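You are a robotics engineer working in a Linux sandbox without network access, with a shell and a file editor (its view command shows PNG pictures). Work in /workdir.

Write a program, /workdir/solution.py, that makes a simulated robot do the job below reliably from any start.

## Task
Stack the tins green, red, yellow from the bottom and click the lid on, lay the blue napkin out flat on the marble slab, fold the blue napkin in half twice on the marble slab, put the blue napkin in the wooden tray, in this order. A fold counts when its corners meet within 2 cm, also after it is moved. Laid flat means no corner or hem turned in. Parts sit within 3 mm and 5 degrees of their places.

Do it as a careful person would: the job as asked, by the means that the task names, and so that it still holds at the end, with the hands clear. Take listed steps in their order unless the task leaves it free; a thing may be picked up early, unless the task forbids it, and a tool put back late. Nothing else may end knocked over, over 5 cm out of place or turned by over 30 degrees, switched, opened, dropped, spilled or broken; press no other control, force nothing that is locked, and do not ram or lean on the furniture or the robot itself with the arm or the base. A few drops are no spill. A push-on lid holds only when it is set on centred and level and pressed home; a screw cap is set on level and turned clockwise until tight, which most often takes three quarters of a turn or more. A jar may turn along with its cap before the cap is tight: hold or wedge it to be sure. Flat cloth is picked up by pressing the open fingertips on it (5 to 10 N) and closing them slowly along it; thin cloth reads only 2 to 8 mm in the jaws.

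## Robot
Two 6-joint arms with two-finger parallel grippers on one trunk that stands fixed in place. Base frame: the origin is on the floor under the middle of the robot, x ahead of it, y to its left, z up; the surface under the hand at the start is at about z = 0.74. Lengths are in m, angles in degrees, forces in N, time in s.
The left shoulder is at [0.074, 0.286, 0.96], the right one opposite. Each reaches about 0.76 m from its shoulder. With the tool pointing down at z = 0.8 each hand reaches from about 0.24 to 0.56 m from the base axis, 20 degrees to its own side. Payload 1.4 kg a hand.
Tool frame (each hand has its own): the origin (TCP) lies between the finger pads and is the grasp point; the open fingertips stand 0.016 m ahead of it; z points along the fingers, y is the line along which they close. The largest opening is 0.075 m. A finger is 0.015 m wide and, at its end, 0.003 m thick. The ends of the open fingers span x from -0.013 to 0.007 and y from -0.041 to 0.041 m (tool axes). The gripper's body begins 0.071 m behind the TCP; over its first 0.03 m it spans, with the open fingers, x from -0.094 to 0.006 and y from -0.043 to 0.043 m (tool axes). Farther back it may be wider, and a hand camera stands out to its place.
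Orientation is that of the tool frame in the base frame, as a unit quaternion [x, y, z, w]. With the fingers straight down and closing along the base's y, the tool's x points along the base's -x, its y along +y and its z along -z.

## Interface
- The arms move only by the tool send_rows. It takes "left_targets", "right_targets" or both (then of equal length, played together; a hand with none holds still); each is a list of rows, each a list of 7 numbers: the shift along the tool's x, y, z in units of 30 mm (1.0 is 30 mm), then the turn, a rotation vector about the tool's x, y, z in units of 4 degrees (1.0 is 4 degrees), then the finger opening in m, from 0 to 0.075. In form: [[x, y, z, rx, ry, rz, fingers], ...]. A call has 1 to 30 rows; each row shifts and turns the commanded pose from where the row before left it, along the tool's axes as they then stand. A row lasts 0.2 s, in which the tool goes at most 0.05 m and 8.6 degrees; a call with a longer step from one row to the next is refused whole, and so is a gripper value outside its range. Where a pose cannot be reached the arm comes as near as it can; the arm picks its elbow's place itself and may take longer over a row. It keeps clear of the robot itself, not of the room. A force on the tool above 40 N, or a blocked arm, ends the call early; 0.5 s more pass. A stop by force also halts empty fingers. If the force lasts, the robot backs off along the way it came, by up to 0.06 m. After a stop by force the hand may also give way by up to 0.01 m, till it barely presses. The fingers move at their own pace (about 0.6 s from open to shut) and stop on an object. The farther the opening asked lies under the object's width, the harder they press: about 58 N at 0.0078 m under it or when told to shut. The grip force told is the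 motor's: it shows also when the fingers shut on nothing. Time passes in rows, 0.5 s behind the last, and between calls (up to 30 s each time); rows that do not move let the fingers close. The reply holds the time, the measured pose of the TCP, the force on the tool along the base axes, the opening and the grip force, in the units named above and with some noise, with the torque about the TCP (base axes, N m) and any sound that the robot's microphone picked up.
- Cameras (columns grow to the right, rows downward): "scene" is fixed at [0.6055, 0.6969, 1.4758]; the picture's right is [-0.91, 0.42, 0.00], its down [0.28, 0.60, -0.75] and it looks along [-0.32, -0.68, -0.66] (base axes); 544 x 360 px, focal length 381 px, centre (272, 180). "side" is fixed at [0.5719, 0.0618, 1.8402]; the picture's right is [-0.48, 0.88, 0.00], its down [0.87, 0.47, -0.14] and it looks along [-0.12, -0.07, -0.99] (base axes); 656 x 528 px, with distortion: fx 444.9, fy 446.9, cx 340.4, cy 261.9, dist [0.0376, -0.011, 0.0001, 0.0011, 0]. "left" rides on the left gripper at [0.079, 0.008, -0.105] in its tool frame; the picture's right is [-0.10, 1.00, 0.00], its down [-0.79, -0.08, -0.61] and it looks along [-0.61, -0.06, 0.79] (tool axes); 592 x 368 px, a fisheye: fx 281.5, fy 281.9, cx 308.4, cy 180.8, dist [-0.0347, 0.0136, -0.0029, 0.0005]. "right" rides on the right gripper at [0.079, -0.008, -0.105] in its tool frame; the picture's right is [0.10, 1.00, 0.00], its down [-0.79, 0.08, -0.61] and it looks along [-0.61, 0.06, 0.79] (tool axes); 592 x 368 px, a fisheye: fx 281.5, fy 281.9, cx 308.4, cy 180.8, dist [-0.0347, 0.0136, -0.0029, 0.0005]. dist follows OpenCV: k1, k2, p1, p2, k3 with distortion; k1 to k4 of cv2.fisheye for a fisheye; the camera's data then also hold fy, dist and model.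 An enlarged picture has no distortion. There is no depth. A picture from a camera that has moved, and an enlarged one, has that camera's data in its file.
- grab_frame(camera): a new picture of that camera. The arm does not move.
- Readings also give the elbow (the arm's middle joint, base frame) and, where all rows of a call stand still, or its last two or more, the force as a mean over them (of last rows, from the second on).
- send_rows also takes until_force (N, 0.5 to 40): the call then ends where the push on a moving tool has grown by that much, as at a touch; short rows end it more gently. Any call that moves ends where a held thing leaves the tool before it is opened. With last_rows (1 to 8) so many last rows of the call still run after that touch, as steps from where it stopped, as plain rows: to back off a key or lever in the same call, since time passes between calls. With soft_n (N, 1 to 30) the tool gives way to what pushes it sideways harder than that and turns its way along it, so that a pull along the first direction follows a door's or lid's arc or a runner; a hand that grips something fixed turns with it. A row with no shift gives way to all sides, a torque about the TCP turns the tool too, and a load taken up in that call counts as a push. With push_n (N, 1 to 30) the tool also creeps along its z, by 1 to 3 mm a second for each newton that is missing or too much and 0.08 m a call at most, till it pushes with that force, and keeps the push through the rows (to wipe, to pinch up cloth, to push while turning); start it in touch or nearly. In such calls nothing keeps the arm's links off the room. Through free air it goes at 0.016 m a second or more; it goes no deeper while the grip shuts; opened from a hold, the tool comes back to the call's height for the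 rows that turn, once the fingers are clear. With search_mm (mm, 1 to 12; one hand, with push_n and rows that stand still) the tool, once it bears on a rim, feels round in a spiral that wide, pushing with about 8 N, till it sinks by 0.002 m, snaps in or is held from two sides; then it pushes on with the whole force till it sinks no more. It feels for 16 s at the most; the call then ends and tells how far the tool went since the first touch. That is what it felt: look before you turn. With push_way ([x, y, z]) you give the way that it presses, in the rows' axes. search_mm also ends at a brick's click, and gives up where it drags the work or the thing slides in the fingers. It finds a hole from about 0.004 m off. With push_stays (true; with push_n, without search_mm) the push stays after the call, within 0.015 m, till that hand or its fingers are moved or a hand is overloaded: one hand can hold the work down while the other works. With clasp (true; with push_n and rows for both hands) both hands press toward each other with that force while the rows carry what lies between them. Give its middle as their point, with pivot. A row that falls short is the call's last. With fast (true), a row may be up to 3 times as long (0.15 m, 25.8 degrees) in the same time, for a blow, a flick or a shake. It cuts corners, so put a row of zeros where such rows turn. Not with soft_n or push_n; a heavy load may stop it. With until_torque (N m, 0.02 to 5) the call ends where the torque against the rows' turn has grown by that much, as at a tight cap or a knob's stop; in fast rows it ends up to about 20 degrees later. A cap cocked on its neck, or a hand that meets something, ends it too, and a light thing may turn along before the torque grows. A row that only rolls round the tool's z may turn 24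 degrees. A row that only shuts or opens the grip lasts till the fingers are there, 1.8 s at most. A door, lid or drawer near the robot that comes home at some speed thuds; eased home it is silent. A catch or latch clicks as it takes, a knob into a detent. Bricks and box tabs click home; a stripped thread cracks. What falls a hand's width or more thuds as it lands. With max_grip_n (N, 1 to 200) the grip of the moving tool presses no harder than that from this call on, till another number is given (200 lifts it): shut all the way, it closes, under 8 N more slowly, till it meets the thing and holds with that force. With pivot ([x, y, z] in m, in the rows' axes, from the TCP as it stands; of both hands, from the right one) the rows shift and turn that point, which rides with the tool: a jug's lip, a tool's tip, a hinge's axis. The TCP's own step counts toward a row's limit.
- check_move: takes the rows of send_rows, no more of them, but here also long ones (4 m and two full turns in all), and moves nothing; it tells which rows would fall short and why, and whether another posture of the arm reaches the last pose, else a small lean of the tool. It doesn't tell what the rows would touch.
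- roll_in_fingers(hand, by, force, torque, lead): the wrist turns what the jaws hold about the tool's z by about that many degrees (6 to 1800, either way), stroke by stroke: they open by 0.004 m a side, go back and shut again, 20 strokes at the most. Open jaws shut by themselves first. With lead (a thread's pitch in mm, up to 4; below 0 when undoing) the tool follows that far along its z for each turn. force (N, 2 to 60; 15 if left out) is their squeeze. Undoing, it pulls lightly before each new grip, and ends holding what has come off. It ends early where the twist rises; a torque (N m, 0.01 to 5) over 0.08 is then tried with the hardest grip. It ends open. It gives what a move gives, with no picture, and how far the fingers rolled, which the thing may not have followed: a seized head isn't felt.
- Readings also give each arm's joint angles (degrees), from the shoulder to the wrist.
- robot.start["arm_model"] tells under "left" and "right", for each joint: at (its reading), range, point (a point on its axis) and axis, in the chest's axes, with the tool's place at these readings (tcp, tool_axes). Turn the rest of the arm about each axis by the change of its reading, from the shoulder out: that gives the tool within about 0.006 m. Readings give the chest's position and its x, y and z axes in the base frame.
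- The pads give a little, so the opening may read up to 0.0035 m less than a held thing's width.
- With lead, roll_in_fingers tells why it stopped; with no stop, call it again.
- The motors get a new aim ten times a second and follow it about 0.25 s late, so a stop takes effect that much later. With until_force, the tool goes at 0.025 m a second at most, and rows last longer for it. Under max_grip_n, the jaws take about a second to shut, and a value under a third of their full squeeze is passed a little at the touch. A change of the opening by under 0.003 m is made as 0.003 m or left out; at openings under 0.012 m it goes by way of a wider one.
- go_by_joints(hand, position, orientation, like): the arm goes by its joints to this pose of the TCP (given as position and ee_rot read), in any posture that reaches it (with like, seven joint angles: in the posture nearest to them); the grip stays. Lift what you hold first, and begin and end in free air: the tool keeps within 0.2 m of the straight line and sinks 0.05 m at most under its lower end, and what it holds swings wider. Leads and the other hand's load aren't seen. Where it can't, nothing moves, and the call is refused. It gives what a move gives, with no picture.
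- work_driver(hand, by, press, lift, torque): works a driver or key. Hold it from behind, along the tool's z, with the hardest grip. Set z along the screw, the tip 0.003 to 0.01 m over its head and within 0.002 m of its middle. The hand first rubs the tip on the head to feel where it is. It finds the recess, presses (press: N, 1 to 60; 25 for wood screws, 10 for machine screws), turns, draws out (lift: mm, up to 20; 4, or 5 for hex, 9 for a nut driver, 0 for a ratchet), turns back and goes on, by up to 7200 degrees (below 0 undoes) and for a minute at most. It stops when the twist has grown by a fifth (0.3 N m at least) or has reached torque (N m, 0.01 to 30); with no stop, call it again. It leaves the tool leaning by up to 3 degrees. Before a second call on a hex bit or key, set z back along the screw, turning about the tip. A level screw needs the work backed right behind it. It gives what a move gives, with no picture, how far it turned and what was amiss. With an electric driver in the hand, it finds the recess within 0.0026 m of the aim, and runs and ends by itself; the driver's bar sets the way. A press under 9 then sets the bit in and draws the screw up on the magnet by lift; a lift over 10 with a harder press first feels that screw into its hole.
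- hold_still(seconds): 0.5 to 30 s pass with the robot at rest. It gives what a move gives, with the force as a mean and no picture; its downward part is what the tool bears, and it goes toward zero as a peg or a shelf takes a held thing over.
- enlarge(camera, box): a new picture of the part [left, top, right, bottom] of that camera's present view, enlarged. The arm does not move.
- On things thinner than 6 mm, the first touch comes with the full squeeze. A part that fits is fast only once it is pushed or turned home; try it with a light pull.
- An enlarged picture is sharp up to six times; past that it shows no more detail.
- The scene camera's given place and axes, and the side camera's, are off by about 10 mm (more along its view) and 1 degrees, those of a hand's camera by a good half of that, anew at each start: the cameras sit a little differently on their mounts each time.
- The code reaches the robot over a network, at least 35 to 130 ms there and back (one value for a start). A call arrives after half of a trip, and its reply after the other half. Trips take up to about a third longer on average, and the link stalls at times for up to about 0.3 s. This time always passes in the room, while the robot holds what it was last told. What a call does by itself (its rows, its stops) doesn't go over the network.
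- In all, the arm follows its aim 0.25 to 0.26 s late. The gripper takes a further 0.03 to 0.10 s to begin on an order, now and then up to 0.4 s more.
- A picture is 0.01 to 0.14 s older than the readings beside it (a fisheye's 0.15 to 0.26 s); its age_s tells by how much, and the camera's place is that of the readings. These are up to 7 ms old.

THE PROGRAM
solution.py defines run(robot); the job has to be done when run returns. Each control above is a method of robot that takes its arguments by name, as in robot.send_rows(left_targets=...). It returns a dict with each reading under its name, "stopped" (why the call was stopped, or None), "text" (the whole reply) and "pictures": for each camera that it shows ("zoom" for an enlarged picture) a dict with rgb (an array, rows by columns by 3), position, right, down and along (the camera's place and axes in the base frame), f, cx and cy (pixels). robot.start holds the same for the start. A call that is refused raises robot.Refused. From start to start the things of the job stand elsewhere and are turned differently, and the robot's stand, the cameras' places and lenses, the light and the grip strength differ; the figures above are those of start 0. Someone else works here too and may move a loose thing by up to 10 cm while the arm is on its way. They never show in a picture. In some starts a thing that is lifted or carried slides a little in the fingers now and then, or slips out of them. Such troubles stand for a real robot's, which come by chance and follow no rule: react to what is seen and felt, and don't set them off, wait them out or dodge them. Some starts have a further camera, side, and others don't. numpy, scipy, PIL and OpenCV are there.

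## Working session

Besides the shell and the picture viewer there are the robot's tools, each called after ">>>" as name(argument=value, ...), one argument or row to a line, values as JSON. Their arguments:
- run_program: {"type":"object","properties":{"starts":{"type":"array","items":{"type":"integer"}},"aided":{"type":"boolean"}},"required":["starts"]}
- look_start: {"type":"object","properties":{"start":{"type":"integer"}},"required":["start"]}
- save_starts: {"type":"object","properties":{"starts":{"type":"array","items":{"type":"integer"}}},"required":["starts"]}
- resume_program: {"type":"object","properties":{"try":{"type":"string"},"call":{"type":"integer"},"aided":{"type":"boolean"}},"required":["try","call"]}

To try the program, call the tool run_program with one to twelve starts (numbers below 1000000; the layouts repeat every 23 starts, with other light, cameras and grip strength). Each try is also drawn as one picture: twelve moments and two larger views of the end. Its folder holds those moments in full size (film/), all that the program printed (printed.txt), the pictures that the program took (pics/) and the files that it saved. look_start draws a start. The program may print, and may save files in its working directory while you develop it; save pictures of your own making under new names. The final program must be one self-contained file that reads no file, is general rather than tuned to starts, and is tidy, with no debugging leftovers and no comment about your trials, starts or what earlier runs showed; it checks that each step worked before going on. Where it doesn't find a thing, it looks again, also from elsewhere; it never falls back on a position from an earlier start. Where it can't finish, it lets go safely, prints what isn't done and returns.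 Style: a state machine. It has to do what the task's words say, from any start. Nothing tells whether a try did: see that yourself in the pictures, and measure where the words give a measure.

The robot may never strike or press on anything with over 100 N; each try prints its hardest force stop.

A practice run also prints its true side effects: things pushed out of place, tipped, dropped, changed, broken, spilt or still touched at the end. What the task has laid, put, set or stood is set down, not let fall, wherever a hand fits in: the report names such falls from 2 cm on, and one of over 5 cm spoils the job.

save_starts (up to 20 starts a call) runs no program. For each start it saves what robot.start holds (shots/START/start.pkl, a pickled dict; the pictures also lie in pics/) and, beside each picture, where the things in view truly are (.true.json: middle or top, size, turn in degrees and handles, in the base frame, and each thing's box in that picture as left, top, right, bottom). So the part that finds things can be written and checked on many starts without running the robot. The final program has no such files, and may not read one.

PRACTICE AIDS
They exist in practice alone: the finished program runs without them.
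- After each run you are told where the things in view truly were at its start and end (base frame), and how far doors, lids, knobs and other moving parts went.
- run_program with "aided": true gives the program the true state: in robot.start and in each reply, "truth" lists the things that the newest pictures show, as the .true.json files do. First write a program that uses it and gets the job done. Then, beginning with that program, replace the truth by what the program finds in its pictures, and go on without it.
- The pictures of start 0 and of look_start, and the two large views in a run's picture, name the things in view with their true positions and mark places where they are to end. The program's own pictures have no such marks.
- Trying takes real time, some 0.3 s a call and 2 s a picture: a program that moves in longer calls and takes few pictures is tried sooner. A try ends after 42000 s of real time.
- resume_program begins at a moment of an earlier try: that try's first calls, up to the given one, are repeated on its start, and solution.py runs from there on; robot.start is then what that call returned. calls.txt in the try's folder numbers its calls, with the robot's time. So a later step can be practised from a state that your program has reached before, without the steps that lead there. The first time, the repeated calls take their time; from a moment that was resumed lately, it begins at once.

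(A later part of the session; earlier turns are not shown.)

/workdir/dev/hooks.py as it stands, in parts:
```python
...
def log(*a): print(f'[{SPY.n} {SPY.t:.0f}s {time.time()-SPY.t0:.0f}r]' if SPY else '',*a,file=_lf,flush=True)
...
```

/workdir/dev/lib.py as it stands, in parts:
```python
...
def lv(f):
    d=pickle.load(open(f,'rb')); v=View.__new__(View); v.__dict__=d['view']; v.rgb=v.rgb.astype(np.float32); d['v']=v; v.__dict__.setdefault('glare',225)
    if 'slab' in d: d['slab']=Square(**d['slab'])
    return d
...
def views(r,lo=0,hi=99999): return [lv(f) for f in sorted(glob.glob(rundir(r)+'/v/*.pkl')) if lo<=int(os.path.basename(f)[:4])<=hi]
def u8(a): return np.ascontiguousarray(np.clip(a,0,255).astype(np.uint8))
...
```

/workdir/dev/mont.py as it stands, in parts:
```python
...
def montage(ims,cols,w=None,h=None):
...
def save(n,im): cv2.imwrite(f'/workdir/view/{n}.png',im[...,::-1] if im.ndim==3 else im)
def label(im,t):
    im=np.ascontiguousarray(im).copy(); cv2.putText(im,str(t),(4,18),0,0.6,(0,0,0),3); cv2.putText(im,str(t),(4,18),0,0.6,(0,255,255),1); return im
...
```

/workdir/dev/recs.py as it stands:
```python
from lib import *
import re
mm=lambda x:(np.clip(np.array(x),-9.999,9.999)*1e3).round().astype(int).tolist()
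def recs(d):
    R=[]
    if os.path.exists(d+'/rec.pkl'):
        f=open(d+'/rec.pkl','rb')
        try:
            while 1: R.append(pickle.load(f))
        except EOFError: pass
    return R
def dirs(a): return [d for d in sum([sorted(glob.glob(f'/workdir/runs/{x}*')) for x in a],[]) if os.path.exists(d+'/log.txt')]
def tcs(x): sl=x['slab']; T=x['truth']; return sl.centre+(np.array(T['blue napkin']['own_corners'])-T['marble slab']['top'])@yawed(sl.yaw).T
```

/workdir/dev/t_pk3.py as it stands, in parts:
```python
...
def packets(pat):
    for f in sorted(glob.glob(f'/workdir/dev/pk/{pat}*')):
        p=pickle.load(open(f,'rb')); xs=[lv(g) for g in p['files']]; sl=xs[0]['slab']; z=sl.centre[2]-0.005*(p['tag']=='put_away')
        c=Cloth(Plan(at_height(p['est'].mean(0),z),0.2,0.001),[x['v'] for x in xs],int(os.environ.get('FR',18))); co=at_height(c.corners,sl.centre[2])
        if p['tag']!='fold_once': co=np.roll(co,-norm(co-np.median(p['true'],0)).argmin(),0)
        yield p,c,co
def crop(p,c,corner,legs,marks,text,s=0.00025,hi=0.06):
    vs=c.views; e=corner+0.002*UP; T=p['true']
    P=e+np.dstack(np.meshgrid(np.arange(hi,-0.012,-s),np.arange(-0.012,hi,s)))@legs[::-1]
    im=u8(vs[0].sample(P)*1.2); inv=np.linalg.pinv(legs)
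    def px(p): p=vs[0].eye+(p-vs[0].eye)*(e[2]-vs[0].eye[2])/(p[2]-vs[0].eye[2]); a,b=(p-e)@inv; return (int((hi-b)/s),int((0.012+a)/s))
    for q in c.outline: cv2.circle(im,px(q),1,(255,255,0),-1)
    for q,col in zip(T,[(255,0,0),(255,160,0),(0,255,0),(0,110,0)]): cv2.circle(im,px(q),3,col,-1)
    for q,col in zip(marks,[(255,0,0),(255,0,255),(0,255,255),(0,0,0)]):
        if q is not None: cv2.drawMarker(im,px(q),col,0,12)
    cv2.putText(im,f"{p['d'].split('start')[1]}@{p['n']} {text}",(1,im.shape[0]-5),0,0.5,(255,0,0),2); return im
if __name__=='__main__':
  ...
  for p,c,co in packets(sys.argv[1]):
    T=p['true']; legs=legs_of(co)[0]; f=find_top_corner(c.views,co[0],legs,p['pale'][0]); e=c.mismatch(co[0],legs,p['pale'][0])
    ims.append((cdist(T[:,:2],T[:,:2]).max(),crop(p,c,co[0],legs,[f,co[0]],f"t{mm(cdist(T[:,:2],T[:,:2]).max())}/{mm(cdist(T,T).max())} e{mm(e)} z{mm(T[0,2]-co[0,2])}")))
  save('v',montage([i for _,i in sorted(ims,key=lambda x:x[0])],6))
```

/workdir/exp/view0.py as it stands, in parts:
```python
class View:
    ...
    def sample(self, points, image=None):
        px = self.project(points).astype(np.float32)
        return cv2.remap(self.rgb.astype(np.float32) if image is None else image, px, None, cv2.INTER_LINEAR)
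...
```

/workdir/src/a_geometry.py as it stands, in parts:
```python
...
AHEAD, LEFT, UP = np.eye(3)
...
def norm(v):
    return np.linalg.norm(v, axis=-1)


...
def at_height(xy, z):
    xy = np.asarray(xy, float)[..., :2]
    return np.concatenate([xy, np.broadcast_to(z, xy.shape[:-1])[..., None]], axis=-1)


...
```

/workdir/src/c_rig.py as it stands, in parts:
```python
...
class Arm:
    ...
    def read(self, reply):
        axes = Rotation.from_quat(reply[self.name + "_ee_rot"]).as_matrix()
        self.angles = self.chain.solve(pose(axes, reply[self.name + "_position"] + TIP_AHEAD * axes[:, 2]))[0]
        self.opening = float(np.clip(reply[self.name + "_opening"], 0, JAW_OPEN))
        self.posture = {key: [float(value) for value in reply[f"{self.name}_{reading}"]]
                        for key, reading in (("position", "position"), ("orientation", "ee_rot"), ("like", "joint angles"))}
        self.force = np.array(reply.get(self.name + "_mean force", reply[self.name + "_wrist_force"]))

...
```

```bash
cd /workdir; mkdir -p bak/226; cp src/*.py bak/226/; cat > dev/seq.py <<'E'
from recs import *
ab=dict(draw_out='D',stretch='',lay_flat='L',scrape='c',sweep='w',smooth='m',slide_to_mat='t',fold_once='1',slide_out='o',fold_twice='2',line_up='u',put_away='P',find_napkin='',fetch='F',tuck_in='T',finish='!')
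for d in dirs(sys.argv[1:]):
    s=''
    for l in open(d+'/log.txt'):
        if 'STATE ->' in l: s+=ab.get(l.split('->')[1].split()[0],'')
        elif 'SETBACK' in l: s+='x'
        elif 'Traceback' in l: s+='#'
        elif 'NOTE result' in l:
            a,b=[norm(np.array(eval(x)[:2])) for x in re.findall(r'\[[-\d, ]+\]',l.split('result')[1])[:2]]; s+=f"({a:.0f},{b:.0f} e{l.split('est')[1].split()[0]})"
        elif 'RESULT fold_twice' in l or 'RESULT put_away' in l: s+=f"[e{l.split()[-1][:-2]}"; 
        elif 'SPREAD fold_twice' in l or 'SPREAD put_away' in l: v=eval(re.findall(r'\[[-\d, ]*\]',l.split('SPREAD')[1])[0]); s+=f" t{max(v) if v else 0}]"
    print(d.split('start')[1],s)
E
cd dev; python3 seq.py 226; grep -h SETBACK ../runs/226*/log.txt | sed 's/.*SETBACK//' | cut -c1-90 | sort | uniq -c | sort -rn; grep -h -A12 Traceback ../runs/226*/log.txt | tail -14
```

```text
138 DLLDLcwcmwcwLc1(4,2 e11)oo2[e11u t12]P[e20! t16]xDxDxFDxDLcwcmwcmwLcwc
139 xxDLcm1(6,9 e3)ooo2[e17u t24]P[e28! t34]xFDDLcwcmmm1(9,16 e12)ooo2[e28u t21]P[e18! t20]
140 xxDDLcwm1(1,7 e14)ooo2[e12u t24]P[e21! t24]DDLmmmmt1(14,7 e30)DDDLcwcm
142 DDL1(8,3 e5)oo2[e7u t15]P[e18! t16]DLcmmtw1(3,2 e4)oo2[e8u t12]P[e11! t13]
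143 xxDLLDDLcwc1(18,1 e9)oooo2[e9u t24]P[e30! t25]DLcwcmwm1(5,10 e17)DLmm1(24,21 e22)D
145 xDxDLc1(10,9 e16)DDLcwc1(4,10 e34)DLDLcwcmwcwLcwcmw1(28,18 e33)DF
146 DLcm1(16,12 e15)DLm1(19,4 e17)Dcwcmwc1(9,23 e12)oo2[e19u t29]P[e23! t33]
147 DxDLct1(22,6 e19)DDcwcmmtmwc1xDDDLcwcmwcw1(11,17 e13)ooo2[e30u t30]P[e45D t59]
149 DLcw1(27,15 e18)DLLDDDDxDLcm1(11,5 e5)oo2[e7u t22]P[e7F t24]DxD
154 xxDxDLmt1(12,14 e29)DLxDLcwcmmmm1(6,11 e7)oo2x2[e27u t18]P[e38F t22]DLm
155 DDLcmmmm1(34,11 e16)Dcwtcmt1(15,9 e11)ooo2[e16u t11]P[e8! t7]
158 DLxLcm1(6,6 e4)ooo2[e12u t10]P[e35F t29]DDLmmt1(15,21 e19)DDLcwcm1(14,8 e6)ooo2[e34u t52]P[e33! t73]
      3  move_part Setback('the lid part is not where it was') ['move_part', 'move_next', 'pick_up
      3  draw_out Setback('the napkin cannot be reached there') ['draw_out', 'draw_out', 'take_cor
      2  draw_out Setback('the top layer did not come up') ['draw_out', 'draw_out', 'take_corner',
      1  stretch Setback('the napkin slipped from the fingers') ['stretch', 'stretch', 'carry', 'c
      1  stretch Setback('the cloth did not come up between the fingers') ['stretch', 'stretch', '
      1  move_part Setback('the green part is not where it was') ['move_part', 'move_next', 'check
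      1  move_part Setback('stopped in row 8 (left hand): the held thing left the tool; the comman
      1  move_part Setback('stopped in row 13 (right hand): the held thing left the tool; the comm
      1  move_part Setback('stopped in row 10 (right hand): the held thing left the tool; the comm
      1  move_part Setback('stopped in row 1 (left hand): the held thing left the tool; the comman
      1  move_part Setback('stopped in row 1 (left hand): the force on the tool passed its limit a
      1  lay_flat Setback('the cloth did not come up between the fingers') ['lay_flat', 'lay_flat'
      1  lay_flat Setback('stopped in row 24 (left hand): the held thing left the tool; the comman
      1  fold_twice Setback('the fingers did not catch both layers') ['fold_twice', 'fold_twice', 
      1  fold_once Setback('stopped in row 18 (left hand): the held thing left the tool; the comma
      1  fetch Setback('the top layer did not come up') ['fetch', 'fetch', 'take_corner', 'take_to
      1  draw_out Setback('the napkin slipped from the fingers') ['draw_out', 'draw_out', 'carry',
      1  draw_out Setback('the cloth did not come up between the fingers') ['draw_out', 'draw_out'
```

```bash
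cd /workdir; for d in runs/226*; do grep -E "NOTE result|NOTE in hand|NOTE review|REL|RESULT (fold_tw|put)|swatch|SPREAD fold_tw" $d/log.txt | awk -v s=${d##*start} '/NOTE result/{r=$0} /in hand/{print "== " s; print r; on=1} on&&!/NOTE result/&&!/RESULT/&&!/SPREAD/{print} /REL after/{on=0}' | sed -E 's/^\[([0-9]+) [^]]*\]/\1/; s/NOTE //; s/ ref .*top/ top/; s/ sides.*//; s/, /,/g' | cut -c1-150; done
```

```text
== 138
896 result left [-2,3,18] right [0,2,1] top 28 est 11
944 in hand 22 [[-6,-2,-19],[-5,-3,-20]] 0.002 [2,18,9]
962 review [-3,7,0] [[-6,-3,10],[-4,-2,28]]
983   swatch 11 [1,7] 0.9 gap 4 true [[4,6,11],[5,2,10],[6,3,9],[8,3,1]]
1005 REL before [[3,-3,9],[4,-4,1],[0,0,11],[2,-5,11]] max3 11 max2 6 top 15
1026   swatch 20 [1,14] 0.87 gap 9 true [[6,0,5],[6,1,4],[1,13,3],[7,0,-4]]
1026 REL after [[6,-12,4],[7,-13,-4],[0,0,3],[6,-13,5]] max3 16 max2 15 top 13
== 139
535 result left [-4,-5,1] right [-3,-8,0] top 13 est 3
602 in hand 16 [[-4,-1,-11],[6,-1,-14]] 0.0019 [5,16,8]
620 review [3,1,0] [[2,3,1],[-7,4,2]]
641   swatch 17 [-1,17] 0.97 gap 5 true [[3,6,10],[-1,20,9],[9,5,2],[9,-1,1]]
662 REL before [[6,-8,1],[-4,12,8],[0,0,10],[6,-2,2]] max3 23 max2 22 top 18
683   swatch 28 [-1,28] 0.95 gap 7 true [[5,4,4],[-1,28,2],[10,2,-3],[10,-3,-4]]
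683 REL after [[5,-7,-4],[-7,24,2],[0,0,4],[5,-2,-3]] max3 34 max2 33 top 14
== 139
1108 result left [7,-6,3] right [-15,-5,-2] top 17 est 12
1174 in hand 17 [[11,-1,-8],[-2,-1,-16]] 0.0016 [5,16,7]
1193 review [1,0,0] [[-1,4,3],[-8,-2,7]]
1214   swatch 28 [0,6] 0.77 gap 17 true [[5,9,13],[24,8,11],[24,3,5],[16,9,4]]
1247 REL before [[-12,-1,11],[7,-1,8],[0,0,4],[7,-6,5]] max3 21 max2 20 top 23
1266   swatch 18 [-2,6] 0.87 gap 14 true [[23,2,1],[17,12,-1],[24,10,-2],[4,6,-3]]
1266 REL after [[-13,-5,-3],[7,-3,-2],[0,0,-1],[6,-11,1]] max3 20 max2 20 top 17
== 140
678 result left [-1,1,4] right [-2,7,16] top 17 est 14
745 in hand 18 [[3,0,-16],[3,0,-17]] 0.0019 [5,17,5]
766 review [-2,-2,0] [[-3,1,7],[-3,2,12]]
787   swatch 12 [-1,7] 0.88 gap 7 true [[-2,14,19],[7,2,13],[9,3,6],[10,3,2]]
809 REL before [[-10,10,11],[-3,1,6],[0,0,6],[1,0,3]] max3 17 max2 15 top 24
830   swatch 21 [-2,13] 0.83 gap 11 true [[-5,16,6],[8,1,4],[10,-1,0],[10,0,-3]]
830 REL after [[-16,17,6],[-2,2,4],[0,0,0],[0,1,-3]] max3 24 max2 23 top 25
== 142
519 result left [6,5,7] right [-3,0,13] top 14 est 5
577 in hand 18 [[-3,2,-14],[-1,2,-16]] 0.002 [3,15,4]
595 review [2,-4,0] [[-5,3,1],[-2,-3,7]]
616   swatch 7 [1,6] 0.93 gap 2 true [[1,7,9],[1,1,4],[3,14,3],[7,14,1]]
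635 REL before [[1,6,3],[0,-6,4],[0,0,8],[5,7,1]] max3 14 max2 14 top 18
654   swatch 18 [0,14] 0.9 gap 8 true [[-2,16,1],[3,1,0],[1,7,-1],[5,8,-4]]
654 REL after [[3,-9,-1],[6,-15,0],[0,0,1],[7,-8,-4]] max3 16 max2 16 top 14
== 142
982 result left [2,-2,1] right [-1,-2,0] top 10 est 4
1038 in hand 16 [[-5,1,-15],[-2,1,-17]] 0.002 [4,16,5]
1057 review [1,-9,0] [[-5,4,5],[-7,1,5]]
1082   swatch 8 [1,8] 0.95 gap 5 true [[8,4,11],[4,10,7],[11,13,3],[12,11,3]]
1102 REL before [[-7,-1,7],[-4,-8,10],[0,0,3],[1,-1,3]] max3 11 max2 9 top 18
1121   swatch 11 [0,10] 0.94 gap 7 true [[5,0,5],[0,10,-1],[8,3,-1],[9,2,-1]]
1121 REL after [[-8,8,-1],[-4,-3,5],[0,0,-1],[1,-2,-1]] max3 13 max2 13 top 13
== 143
698 result left [18,-2,8] right [1,0,3] top 22 est 9
808 in hand 15 [[5,-4,-16],[6,-4,-20]] 0.0019 [4,16,4]
829 review [8,9,0] [[-8,6,14],[-13,-8,23]]
850   swatch 9 [3,8] 0.95 gap 4 true [[4,12,6],[3,3,4],[1,27,2],[10,22,1]]
869 REL before [[-6,15,2],[4,12,1],[0,0,6],[0,-8,4]] max3 24 max2 24 top 19
889   swatch 30 [3,22] 0.84 gap 9 true [[2,24,1],[3,27,-2],[5,3,-2],[11,24,-3]]
889 REL after [[0,3,-2],[9,1,-3],[0,0,1],[10,-20,-2]] max3 25 max2 25 top 18
== 146
828 result left [-8,4,-10] right [23,0,6] top 20 est 12
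884 in hand 19 [[-2,-6,5],[8,-5,-18]] 0.0019 [4,16,5]
905 review [5,14,0] [[-4,-3,4],[-7,-11,14]]
927   swatch 19 [14,3] 0.89 gap 6 true [[0,14,14],[27,16,4],[5,2,2],[6,8,1]]
947 REL before [[-4,12,14],[2,5,1],[0,0,2],[23,13,4]] max3 29 max2 27 top 21
966   swatch 23 [14,8] 0.85 gap 10 true [[-3,10,9],[7,0,-1],[27,20,-1],[6,3,-2]]
966 REL after [[-11,9,9],[-1,3,-2],[0,0,-1],[18,21,-1]] max3 33 max2 31 top 18
== 147
1361 result left [-6,-9,21] right [-15,-9,1] top 23 est 13
1427 in hand 16 [[11,-2,-9],[-5,-2,-14]] 0.0017 [6,15,9]
1448 review [6,6,0] [[-1,2,5],[-13,3,15]]
1470   swatch 30 [-3,23] 0.85 gap 16 true [[2,24,12],[12,23,9],[17,0,3],[13,14,1]]
1493 REL before [[-5,15,1],[-17,25,11],[0,0,5],[-6,24,8]] max3 31 max2 30 top 23
1514   swatch 45 [1,28] 0.71 gap 18 true [[3,20,18],[16,2,14],[3,29,14],[6,59,6]]
1514 REL after [[-18,14,18],[-29,51,6],[0,0,14],[-21,22,14]] max3 59 max2 59 top 25
== 149
935 result left [10,-5,-9] right [2,-5,9] top 19 est 5
988 in hand 17 [[-3,10,-1],[1,-3,-20]] 0.0015 [4,14,6]
1008 review [2,8,0] [[-7,5,7],[-16,-2,1]]
1029   swatch 7 [7,-1] 0.96 gap 5 true [[7,12,3],[-1,-2,2],[2,20,1]]
1048 REL before [[-6,-14,2],[-7,8,1],[0,0,3],[133,167,1]] max3 228 max2 228 top 35
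1068   swatch 7 [6,-1] 0.93 gap 7 true [[-3,-1,-3],[5,17,-3],[0,23,-4]]
1068 REL after [[-4,-19,-3],[-6,5,-4],[0,0,-3],[128,168,-4]] max3 229 max2 229 top 31
== 154
1237 result left [5,-4,4] right [9,-6,8] top 21 est 7
1305 in hand 17 [[2,-2,-4],[2,-2,-17]] 0.0022 [4,16,8]
1326 review [2,4,0] [[-1,2,1],[-4,-3,5]]
1351   swatch 27 [5,11] 0.74 gap 5 true [[13,13,10],[13,6,1],[7,-1,1],[6,9,1]]
1376 REL before [[6,8,1],[5,14,10],[0,0,1],[-1,11,1]] max3 17 max2 15 top 20
1397   swatch 38 [28,13] 0.85 gap 3 true [[3,19,6],[0,-1,-3],[4,2,-4],[-3,6,-4]]
1397 REL after [[3,3,-4],[0,20,6],[0,0,-3],[-4,6,-4]] max3 22 max2 20 top 14
== 155
887 result left [-10,11,7] right [6,7,-10] top 18 est 11
954 in hand 18 [[-8,0,-9],[3,0,-13]] 0.0017 [5,18,7]
976 review [0,-5,0] [[-9,-2,6],[-1,9,13]]
997   swatch 16 [3,0] 0.76 gap 5 true [[3,7,6],[5,5,4],[7,4,3],[3,13,2]]
1027 REL before [[3,-1,3],[-3,8,2],[0,0,3],[-3,2,5]] max3 11 max2 11 top 20
1050   swatch 8 [-1,1] 0.88 gap 5 true [[-1,5,0],[5,0,-1],[0,3,-1],[0,6,-3]]
1050 REL after [[5,-2,-1],[0,3,-3],[0,0,-1],[-1,2,0]] max3 7 max2 7 top 8
== 158
541 result left [3,-5,3] right [2,-6,7] top 16 est 4
617 in hand 16 [[-3,-1,-15],[1,0,-19]] 0.0019 [3,17,6]
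637 review [4,5,0] [[0,3,6],[-6,-1,9]]
659   swatch 12 [3,9] 0.91 gap 3 true [[2,9,5],[1,-1,4],[4,9,3],[8,4,2]]
680 REL before [[2,0,3],[5,-4,1],[0,0,5],[-1,-9,4]] max3 10 max2 9 top 19
701   swatch 35 [29,20] 0.94 gap 13 true [[10,-2,0],[13,5,-2],[0,24,-3],[15,0,-4]]
701 REL after [[14,-19,-2],[17,-24,-4],[0,0,-3],[12,-26,0]] max3 29 max2 29 top 14
== 158
1329 result left [14,-3,-9] right [3,-7,10] top 16 est 6
1408 in hand 20 [[0,-1,-12],[5,0,-21]] 0.0019 [4,17,5]
1430 review [-4,3,0] [[-1,4,7],[-9,-3,2]]
1452   swatch 34 [8,-7] 0.62 gap 8 true [[13,38,40],[17,41,32],[8,0,4],[0,8,1]]
1478 REL before [[0,48,34],[-8,7,1],[0,0,4],[3,54,32]] max3 61 max2 54 top 34
1499   swatch 33 [6,-7] 0.61 gap 5 true [[9,56,21],[5,0,-1],[-1,6,-3]]
1499 REL after [[-6,56,21],[-7,5,-3],[0,0,-1],[-5,70,21]] max3 73 max2 70 top 21
```

```bash
cd /workdir/dev; cat mkpk.py; mv pk pk225; mkdir pk; python3 mkpk.py 226; sed -i "s/f=find_top_corner(c.views,co\[0\],legs,p\['pale'\]\[0\]); e=/b=c.outermost(co[0],legs); f=find_top_corner(c.views,b,legs,p['pale'][0])[0]; e=/; s/legs,\[f,co\[0\]\]/legs,[f,b]/" t_pk3.py; sed -i 's/key=lambda x:x\[0\])\],6))/key=lambda x:x[0])],5))/' t_pk3.py; python3 t_pk3.py put_away
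```

```text
from recs import *
def lastviews(d,n,k):
    fs=[f for f in sorted(glob.glob(d+'/v/*.pkl')) if int(f[-8:-4])<=n][-k:]
    return [lv(f) for f in fs]
def nviews(d,n):
    r=[(int(m[1]),int(m[2])) for m in re.finditer(r'\[(\d+) .*seen \S+ (\d+)',open(d+'/log.txt').read())]
    return [x for x in r if x[0]<=n][-1]
def ground(sl,c,reach=0.3):
    return Plan(at_height(c,sl.centre[2]),reach,0.001)
if __name__=='__main__':
  os.makedirs('pk',exist_ok=True)
  for d in dirs(sys.argv[1:]):
    R=recs(d); o=None
    for i,r in enumerate(R):
        if r['tag']=='before fold_once': b=r
        if r['tag']=='after fold_once':
            o=cdist(b['est'],b['true']).argmin(1); xs=lastviews(d,*nviews(d,b['n']))
            pale=Cloth(ground(xs[0]['slab'],b['est'].mean(0)),[x['v'] for x in xs]).pale_hems()
        if r['tag'] in('after fold_twice','after put_away','after fold_once') and o is not None:
            n,k=nviews(d,r['n']); xs=lastviews(d,n,k); more=[lv(f) for f in sorted(glob.glob(d+'/v/*.pkl')) if n<int(f[-8:-4])<=r['n']]
            xs=more[::-1]+xs
            pickle.dump(dict(d=d,n=r['n'],tag=r['tag'][6:],files=[f"{d}/v/{x['n']:04d}.pkl" for x in xs],true=r['true'][o],pale=pale,est=r['est'],r=r['r']),open(f"pk/{r['tag'][6:]}_{d.split('/')[-1]}_{r['n']}.pkl",'wb'))
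```

View /workdir/view/v.png

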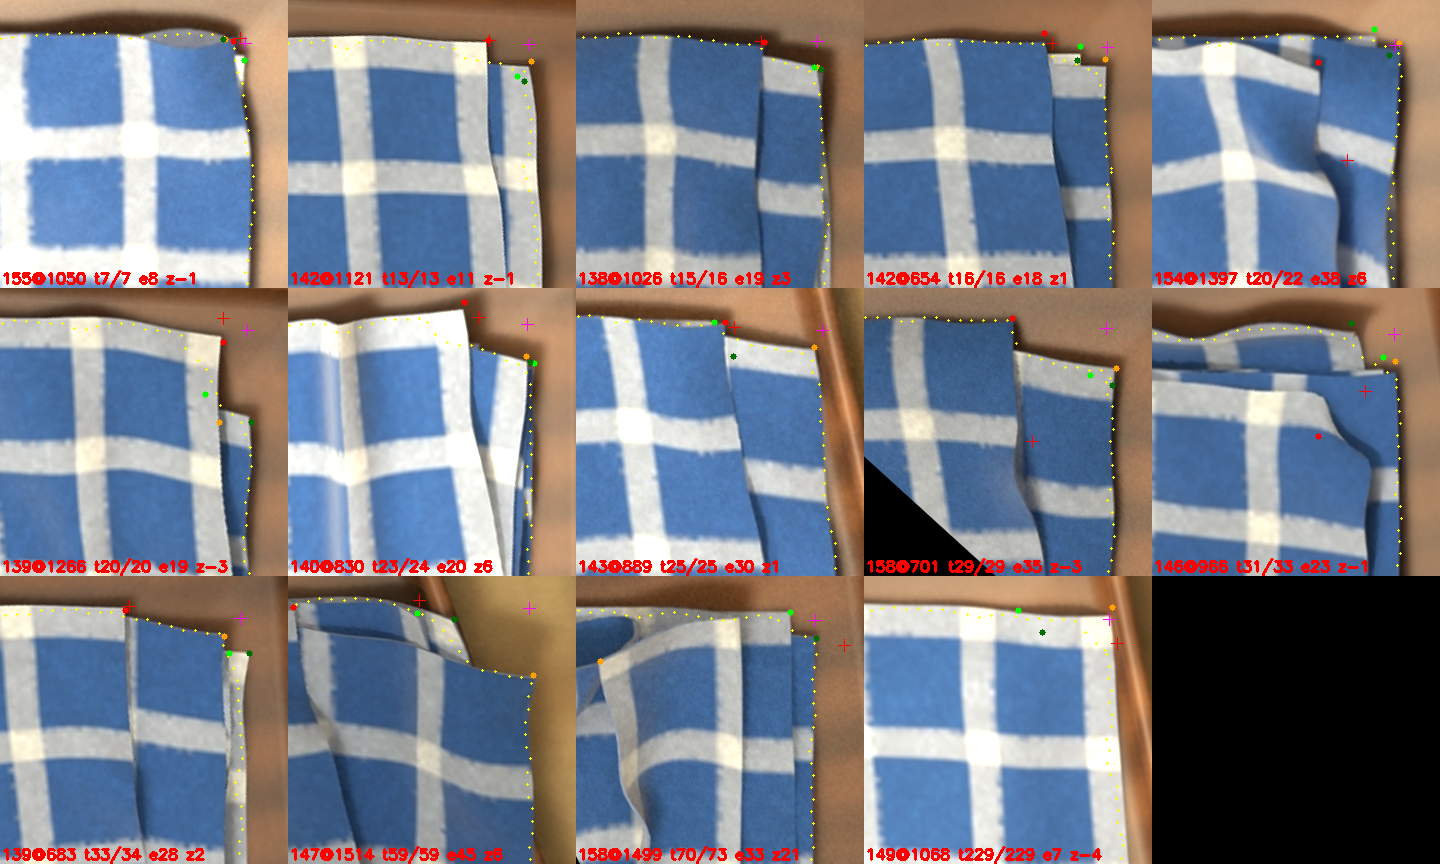

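```bash
cd /workdir/dev; cat > t_put.py <<'E'
from recs import *
for d in dirs(sys.argv[1:]):
    R=recs(d); o=None; L=open(d+'/log.txt').read().splitlines()
    for i,r in enumerate(R):
        if r['tag']=='before fold_once': o=cdist(r['est'],r['true']).argmin(1)
        if r['tag']=='after fold_twice': f2=r
        if r['tag']=='after put_away' and o is not None:
            b=[x for x in R[:i] if x['tag']=='before put_away'][-1]; p=[x for x in R[:i] if x['tag']=='pinched'][-1]
            dr=[l for l in L if l.startswith(f"[{p['n']} ") and 'drawn' in l]
            var=[l.split()[-1] for l in L if l.startswith(f"[{b['n']} ") and 'variant' in l]
            y=lambda x:x['true'][o][:,1]
            print(d.split('start')[1],r['n'],var,'before',mm(y(b)-y(b)[1]),'after',mm(y(r)-y(r)[1]),'change',mm(y(r)-y(r)[1]-y(b)+y(b)[1]),dr and dr[0].split('drawn')[1][:75])
E
python3 t_put.py 224 225 226; cat > t_put2.py <<'E'
from t_pk3 import *
ims=[]
for p,c,co in packets(sys.argv[1]):
    v=c.views[-1]; m=at_height(co.mean(0),co[0,2]); s=0.0007
    P=m+np.dstack(np.meshgrid(np.arange(0.11,-0.11,-s),np.arange(0.11,-0.11,-s)))@np.array([LEFT,AHEAD])
    im=u8(v.sample(P)*1.2); cv2.putText(im,f"{p['d'].split('start')[1]}@{p['n']}",(1,14),0,0.5,(255,0,0),2); ims.append(im)
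save('v',montage(ims,5))
E
python3 t_put2.py put_away
```

```text
101 918 [] before [7, 0, 15, 19] after [11, 0, 11, 14] change [4, 0, -4, -5]  [('left', 2.2, [-1, -15, 1], 'yaw 4 z [ 0.01 -0.13 -0.99]')]
101 1489 [] before [1, 0, 10, 9] after [2, 0, 3, 4] change [1, 0, -7, -5]  [('left', 2.7, [2, -17, 3], 'yaw 4 z [ 0.01 -0.14 -0.99]')]
102 581 [] before [7, 0, -1, -6] after [14, 0, -1, -7] change [7, 0, 0, -1]  [('left', 3.5, [9, -13, 7], 'yaw 9 z [ 0.59 -0.04 -0.8 ]')]
102 1397 [] before [13, 0, 19, 11] after [13, 0, 19, 13] change [0, 0, 0, 2]  [('left', 3.2, [11, -13, 6], 'yaw 1 z [ 0.42 -0.12 -0.9 ]')]
103 987 [] before [9, 0, -6, 1] after [14, 0, -3, 2] change [5, 0, 3, 1]  [('left', 2.7, [10, -13, 5], 'yaw 5 z [ 0.33 -0.11 -0.94]')]
105 707 [] before [15, 0, 2, 2] after [24, 0, 0, 2] change [9, 0, -2, 0]  [('left', 1.7, [-2, -16, 2], 'yaw 3 z [ 0.08 -0.13 -0.99]')]
108 950 [] before [8, 0, 25, 23] after [10, 0, 18, 17] change [2, 0, -7, -6]  [('left', 2.7, [2, -14, 4], 'yaw 1 z [ 0.29 -0.13 -0.95]')]
108 1557 [] before [6, 0, 19, 15] after [12, 0, 17, 13] change [6, 0, -2, -2]  [('left', 3.4, [1, -15, 3], 'yaw 3 z [ 0.3  -0.12 -0.94]')]
110 746 [] before [2, 0, 13, 18] after [16, 0, 12, 17] change [14, 0, -1, -1]  [('left', 2.2, [0, -17, 4], 'yaw 2 z [ 0.01 -0.14 -0.99]')]
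110 1450 [] before [2, 0, 0, 2] after [2, 0, -2, -1] change [0, 0, -2, -3]  [('left', 1.9, [4, -19, 4], 'yaw 4 z [ 0.01 -0.15 -0.99]')]
92 1437 [] before [2, 0, 9, -5] after [2, 0, 10, -5] change [0, 0, 1, 0]  [('left', 2.2, [3, -19, 8], 'yaw -0 z [ 0.2  -0.14 -0.97]')]
97 1642 [] before [0, 0, 9, 7] after [0, 0, 3, 2] change [0, 0, -6, -5]  [('left', 3.5, [6, -17, 4], 'yaw 7 z [ 0.22 -0.12 -0.97]')]
117 871 ['0'] before [7, 0, 4, 1] after [20, 0, 1, -3] change [13, 0, -3, -4]  [('left', 7.9, [1, -17, 2], 'yaw 6 z [ 0.01 -0.14 -0.99]')]
119 1386 ['1'] before [11, 0, 40, 20] after [16, 0, 40, 18] change [5, 0, 0, -2]  [('left', 2.3, [3, -10, 3], 'yaw 1 z [ 0.2  -0.1  -0.97]')]
127 582 ['1'] before [5, 0, 22, 23] after [7, 0, 16, 17] change [2, 0, -6, -6]  [('left', 2.7, [5, -11, 4], 'yaw 3 z [ 0.5  -0.06 -0.87]')]
127 1155 ['1'] before [16, 0, 15, 6] after [19, 0, 10, 0] change [3, 0, -5, -6]  [('left', 4.4, [6, -8, 4], 'yaw 6 z [ 0.51 -0.04 -0.86]')]
129 969 ['0'] before [10, 0, -3, -7] after [28, 0, -5, -8] change [18, 0, -2, -1]  [('left', 1.6, [4, -14, 4], 'yaw 5 z [ 0.49 -0.1  -0.86]')]
133 850 ['1'] before [9, 0, 22, 18] after [20, 0, 24, 20] change [11, 0, 2, 2]  [('left', 1.8, [2, -15, 0], 'yaw 3 z [ 0.01 -0.1  -0.99]')]
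135 732 ['1'] before [23, 0, 15, 12] after [37, 0, 12, 2] change [14, 0, -3, -10]  [('left', 4.6, [1, -10, 1], 'yaw 5 z [ 0.29 -0.07 -0.95]')]
138 1026 [] before [5, 0, 2, 1] after [13, 0, 1, 0] change [8, 0, -1, -1]  [('left', 2.0, [7, -9, 4], 'yaw 5 z [ 0.31 -0.06 -0.95]')]
139 683 [] before [12, 0, -2, -8] after [24, 0, -2, -7] change [12, 0, 0, 1]  [('left', 1.6, [-1, -13, 0], 'yaw 1 z [-0.01 -0.1  -1.  ]')]
139 1266 [] before [0, 0, 1, -5] after [-2, 0, 3, -8] change [-2, 0, 2, -3]  [('left', 4.1, [-2, -11, 0], 'yaw 5 z [ 0.  -0.1 -1. ]')]
140 830 [] before [9, 0, -1, -1] after [15, 0, -2, -1] change [6, 0, -1, 0]  [('left', 2.4, [2, -13, 0], 'yaw 5 z [-0.  -0.1 -1. ]')]
142 654 [] before [6, 0, 12, 13] after [15, 0, 6, 7] change [9, 0, -6, -6]  [('left', 7.0, [5, -12, 3], 'yaw 3 z [ 0.21 -0.09 -0.97]')]
142 1121 [] before [7, 0, 8, 7] after [11, 0, 3, 1] change [4, 0, -5, -6]  [('left', 2.7, [3, -16, 4], 'yaw -4 z [ 0.19 -0.12 -0.97]')]
143 889 [] before [8, 0, 23, 20] after [20, 0, 23, 21] change [12, 0, 0, 1]  [('left', 2.1, [4, -17, 1], 'yaw 8 z [ 0.2  -0.09 -0.98]')]
146 966 [] before [13, 0, 5, 12] after [21, 0, 3, 9] change [8, 0, -2, -3]  [('left', 7.5, [2, -13, 3], 'yaw -4 z [ 0.49 -0.14 -0.86]')]
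147 1514 [] before [25, 0, 24, 15] after [51, 0, 22, 14] change [26, 0, -2, -1]  [('left', 1.3, [-2, -10, 2], 'yaw 4 z [-0.   -0.09 -1.  ]')]
149 1068 [] before [181, 0, 22, 14] after [187, 0, 24, 19] change [6, 0, 2, 5]  [('left', 4.1, [7, -9, 3], 'yaw 5 z [ 0.22 -0.07 -0.97]')]
154 1397 [] before [14, 0, 11, 8] after [20, 0, 6, 3] change [6, 0, -5, -5]  [('left', 7.9, [1, -9, 0], 'yaw 2 z [ 0.28 -0.08 -0.96]')]
155 1050 [] before [-2, 0, -3, 6] after [-2, 0, -4, 1] change [0, 0, -1, -5]  [('left', 4.6, [1, -9, 3], 'yaw 7 z [ 0.48 -0.04 -0.87]')]
158 701 [] before [9, 0, 9, 5] after [26, 0, 7, 2] change [17, 0, -2, -3]  [('left', 8.0, [3, -9, 3], 'yaw 4 z [ 0.2  -0.08 -0.98]')]
158 1499 [] before [6, 0, -41, -48] after [14, 0, -51, -56] change [8, 0, -10, -8]  [('left', 4.0, [0, -8, 0], 'yaw 4 z [ 0.28 -0.07 -0.96]')]
```

View /workdir/view/v.png

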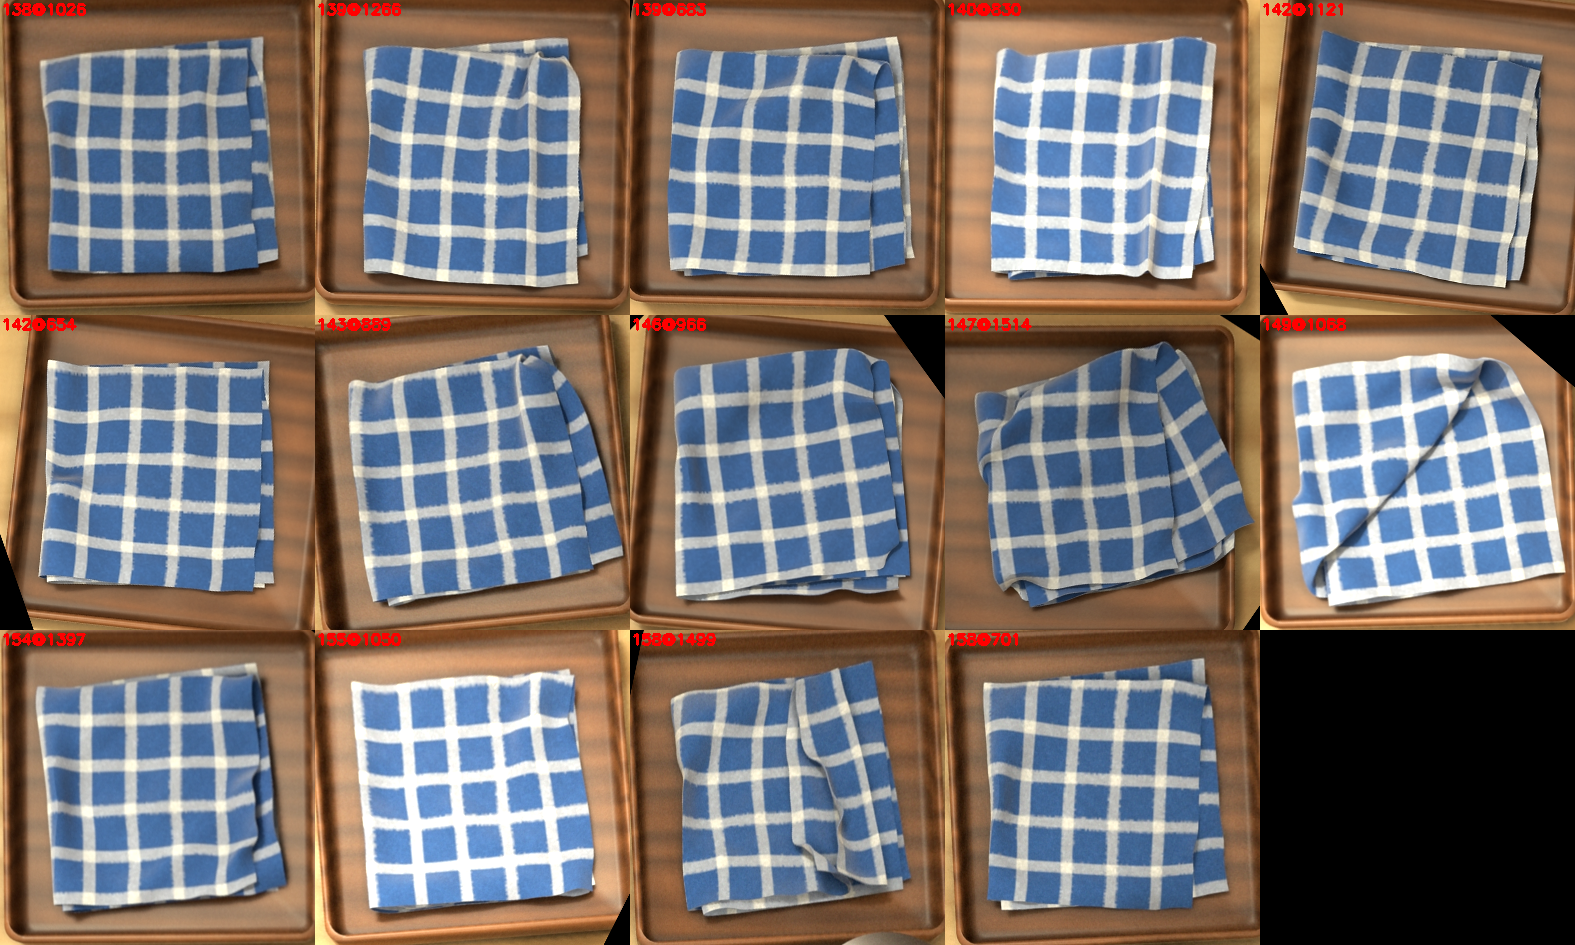

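```bash
cd /workdir/dev; cat > /tmp/c.py <<'E'
import sys; sys.path.insert(0,'/workdir/dev')
from recs import *
ims=[]
for d in dirs(['225']):
    R=recs(d); A={}
    for l in open(d+'/log.txt'):
        m=re.match(r'\[(\d+) .*REL (\w+) (\[\[.*\]\]).*ref (\[.*?\])',l)
        if m:
            n=int(m[1]); b=[r for r in R if r['tag']=='before fold_once' and r['n']<n][-1]; o=cdist(b['est'],b['true']).argmin(1)
            A[m[2]]=(np.array(eval(m[3]))[:,1]+eval(m[4])[1])[o]
            if m[2]=='pinched': ims.append(label(u8(lv(f'{d}/v/{n:04d}.pkl')['v'].rgb),f"{d[-3:]} {n}"))
            if m[2]=='after' and 'pinched' in A: c=A['after']-A['pinched']; print(d[-3:],n,'pinch moves',A['pinched']-A['before'],'drag',c-c[1])
save('v',montage(ims,4,400,300))
E
python3 /tmp/c.py
```

```text
117 871 pinch moves [-3 -6 -7 -7] drag [10  0 -2 -3]
119 1386 pinch moves [5 4 4 4] drag [ 4  0  0 -2]
127 582 pinch moves [12  9  9  9] drag [-1  0 -6 -6]
127 1155 pinch moves [14 11 12 11] drag [ 0  0 -6 -6]
129 969 pinch moves [ 8  0 -3 -4] drag [10  0  1  3]
133 850 pinch moves [-2 -8 -8 -8] drag [5 0 2 2]
135 732 pinch moves [14 12 11  8] drag [12  0 -2 -5]
```

View /workdir/view/v.png

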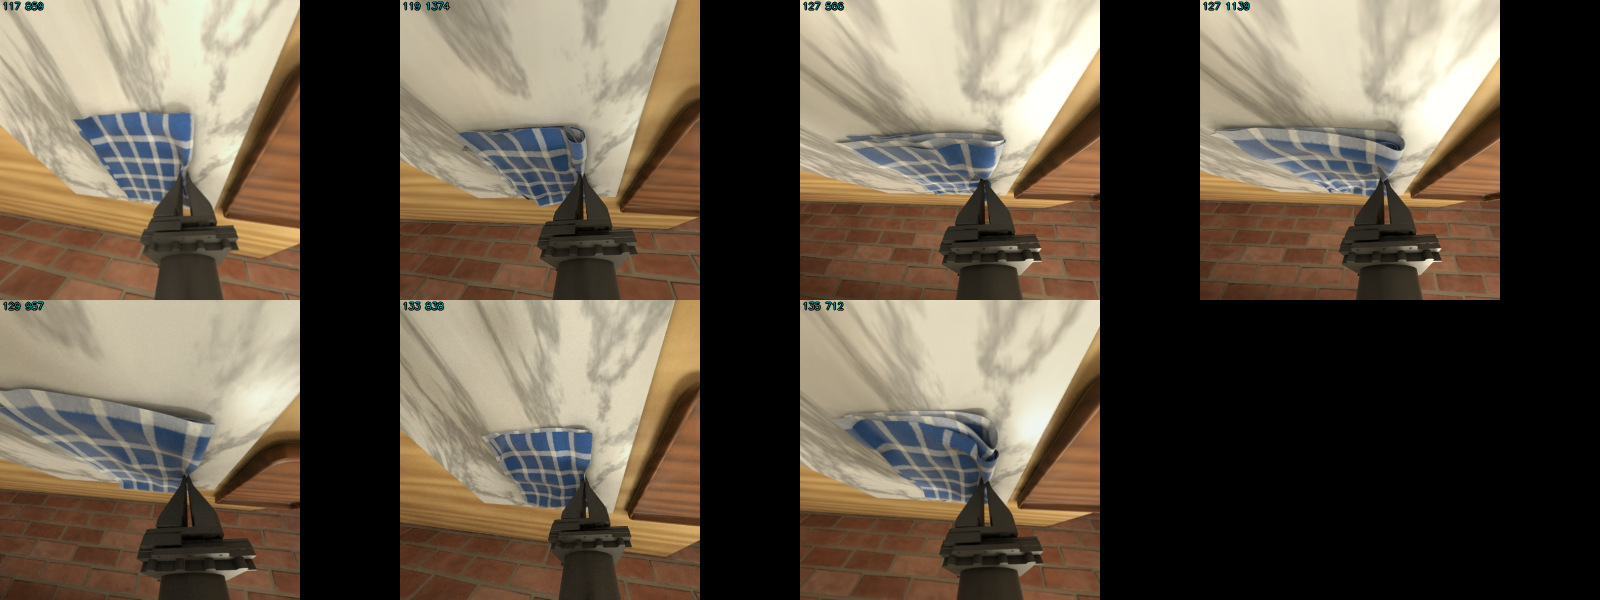

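```bash
cd /workdir; for n in $(ls runs | cut -d_ -f1 | sort -u | awk '$1>=150'); do d=$(ls -d runs/${n}_* | head -1); c=$(cat runs/${n}_*/log.txt 2>/dev/null | grep -c "RESULT put_away"); [ "$c" -gt 0 ] && echo $n $c $(grep -A1 -h "bite = Bite(edge\|Bite(edge, -" $d/solution.py | tr -s ' ' | tr '\n' ' ' | cut -c1-130); done; cd dev; python3 t_put.py 19 20 21 221 222 223 2>&1 | cut -c1-170 | sed 's/after.*change/change/' | tail -30; grep -E "STATE -> line_up" ../runs/226_start{139,142,158}/log.txt | cut -c1-70
```

```text
152 1 bite = Bite(edge, -unit(spoke), 20.0, 0.022 + 0.003 __pycache__ bak dev exp pics runs shots solution.py src start0 view (self.hands.misses % 3), np.radians(8), self.hands.stiff_carry(arm, way, y
153 1 bite = Bite(edge, -unit(spoke), 20.0, 0.022 + 0.003 __pycache__ bak dev exp pics runs shots solution.py src start0 view (self.hands.misses % 3), np.radians(8), self.hands.stiff_carry(arm, way, y
155 3 bite = Bite(edge, -unit(spoke), 20.0, 0.022 + 0.003 __pycache__ bak dev exp pics runs shots solution.py src start0 view (self.hands.misses % 3), np.radians(8), self.hands.stiff_carry(arm, way, y
196 1 bite = Bite(edge, -unit(spoke), 20.0, 0.022 + 0.003 __pycache__ bak dev exp pics runs shots solution.py src start0 view (self.hands.misses % 3), np.radians(8), self.hands.stiff_carry(arm, way, y
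217 1 bite = Bite(edge, -unit(spoke), 20.0, 0.022 + 0.003 __pycache__ bak dev exp pics runs shots solution.py src start0 view (self.hands.misses % 3), np.radians(8), self.hands.stiff_carry(arm, way, y
219 1 bite = Bite(edge, -unit(spoke), 20.0, 0.022 + 0.003 __pycache__ bak dev exp pics runs shots solution.py src start0 view (self.hands.misses % 3), np.radians(8), self.hands.stiff_carry(arm, way, y
224 12 bite = Bite(edge, -unit(spoke), 20.0, 0.022 + 0.003 __pycache__ bak dev exp pics runs shots solution.py src start0 view (self.hands.misses % 3), np.radians(8), self.hands.stiff_carry(arm, way, y
225 7 bite = Bite(edge, -unit(spoke), 20.0, 0.022 + 0.003 __pycache__ bak dev exp pics runs shots solution.py src start0 view (self.hands.misses % 3), np.radians(8), self.hands.stiff_carry(arm, way, y
226 14 bite = Bite(edge, -unit(spoke), 20.0, 0.022 + 0.003 __pycache__ bak dev exp pics runs shots solution.py src start0 view (self.hands.misses % 3), np.radians(6), self.hands.stiff_carry(arm, way, y
53 717 [] before [135, 0, -7, -13] change [30, 0, 6, 4]  [('left', 2.2, [5, -18, 3], 'yaw 6 z [ 0.41 -0.12 -0.91]')]
../runs/226_start139/log.txt:[645 850s 1395r] STATE -> line_up cpu 39 
../runs/226_start139/log.txt:[1218 1820s 3839r] STATE -> line_up cpu 7
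../runs/226_start142/log.txt:[620 820s 1623r] STATE -> line_up cpu 36 
../runs/226_start142/log.txt:[1086 1563s 3440r] STATE -> line_up cpu 6
../runs/226_start158/log.txt:[663 921s 1485r] STATE -> line_up cpu 36 
../runs/226_start158/log.txt:[1456 2288s 4682r] STATE -> line_up cpu 8
```

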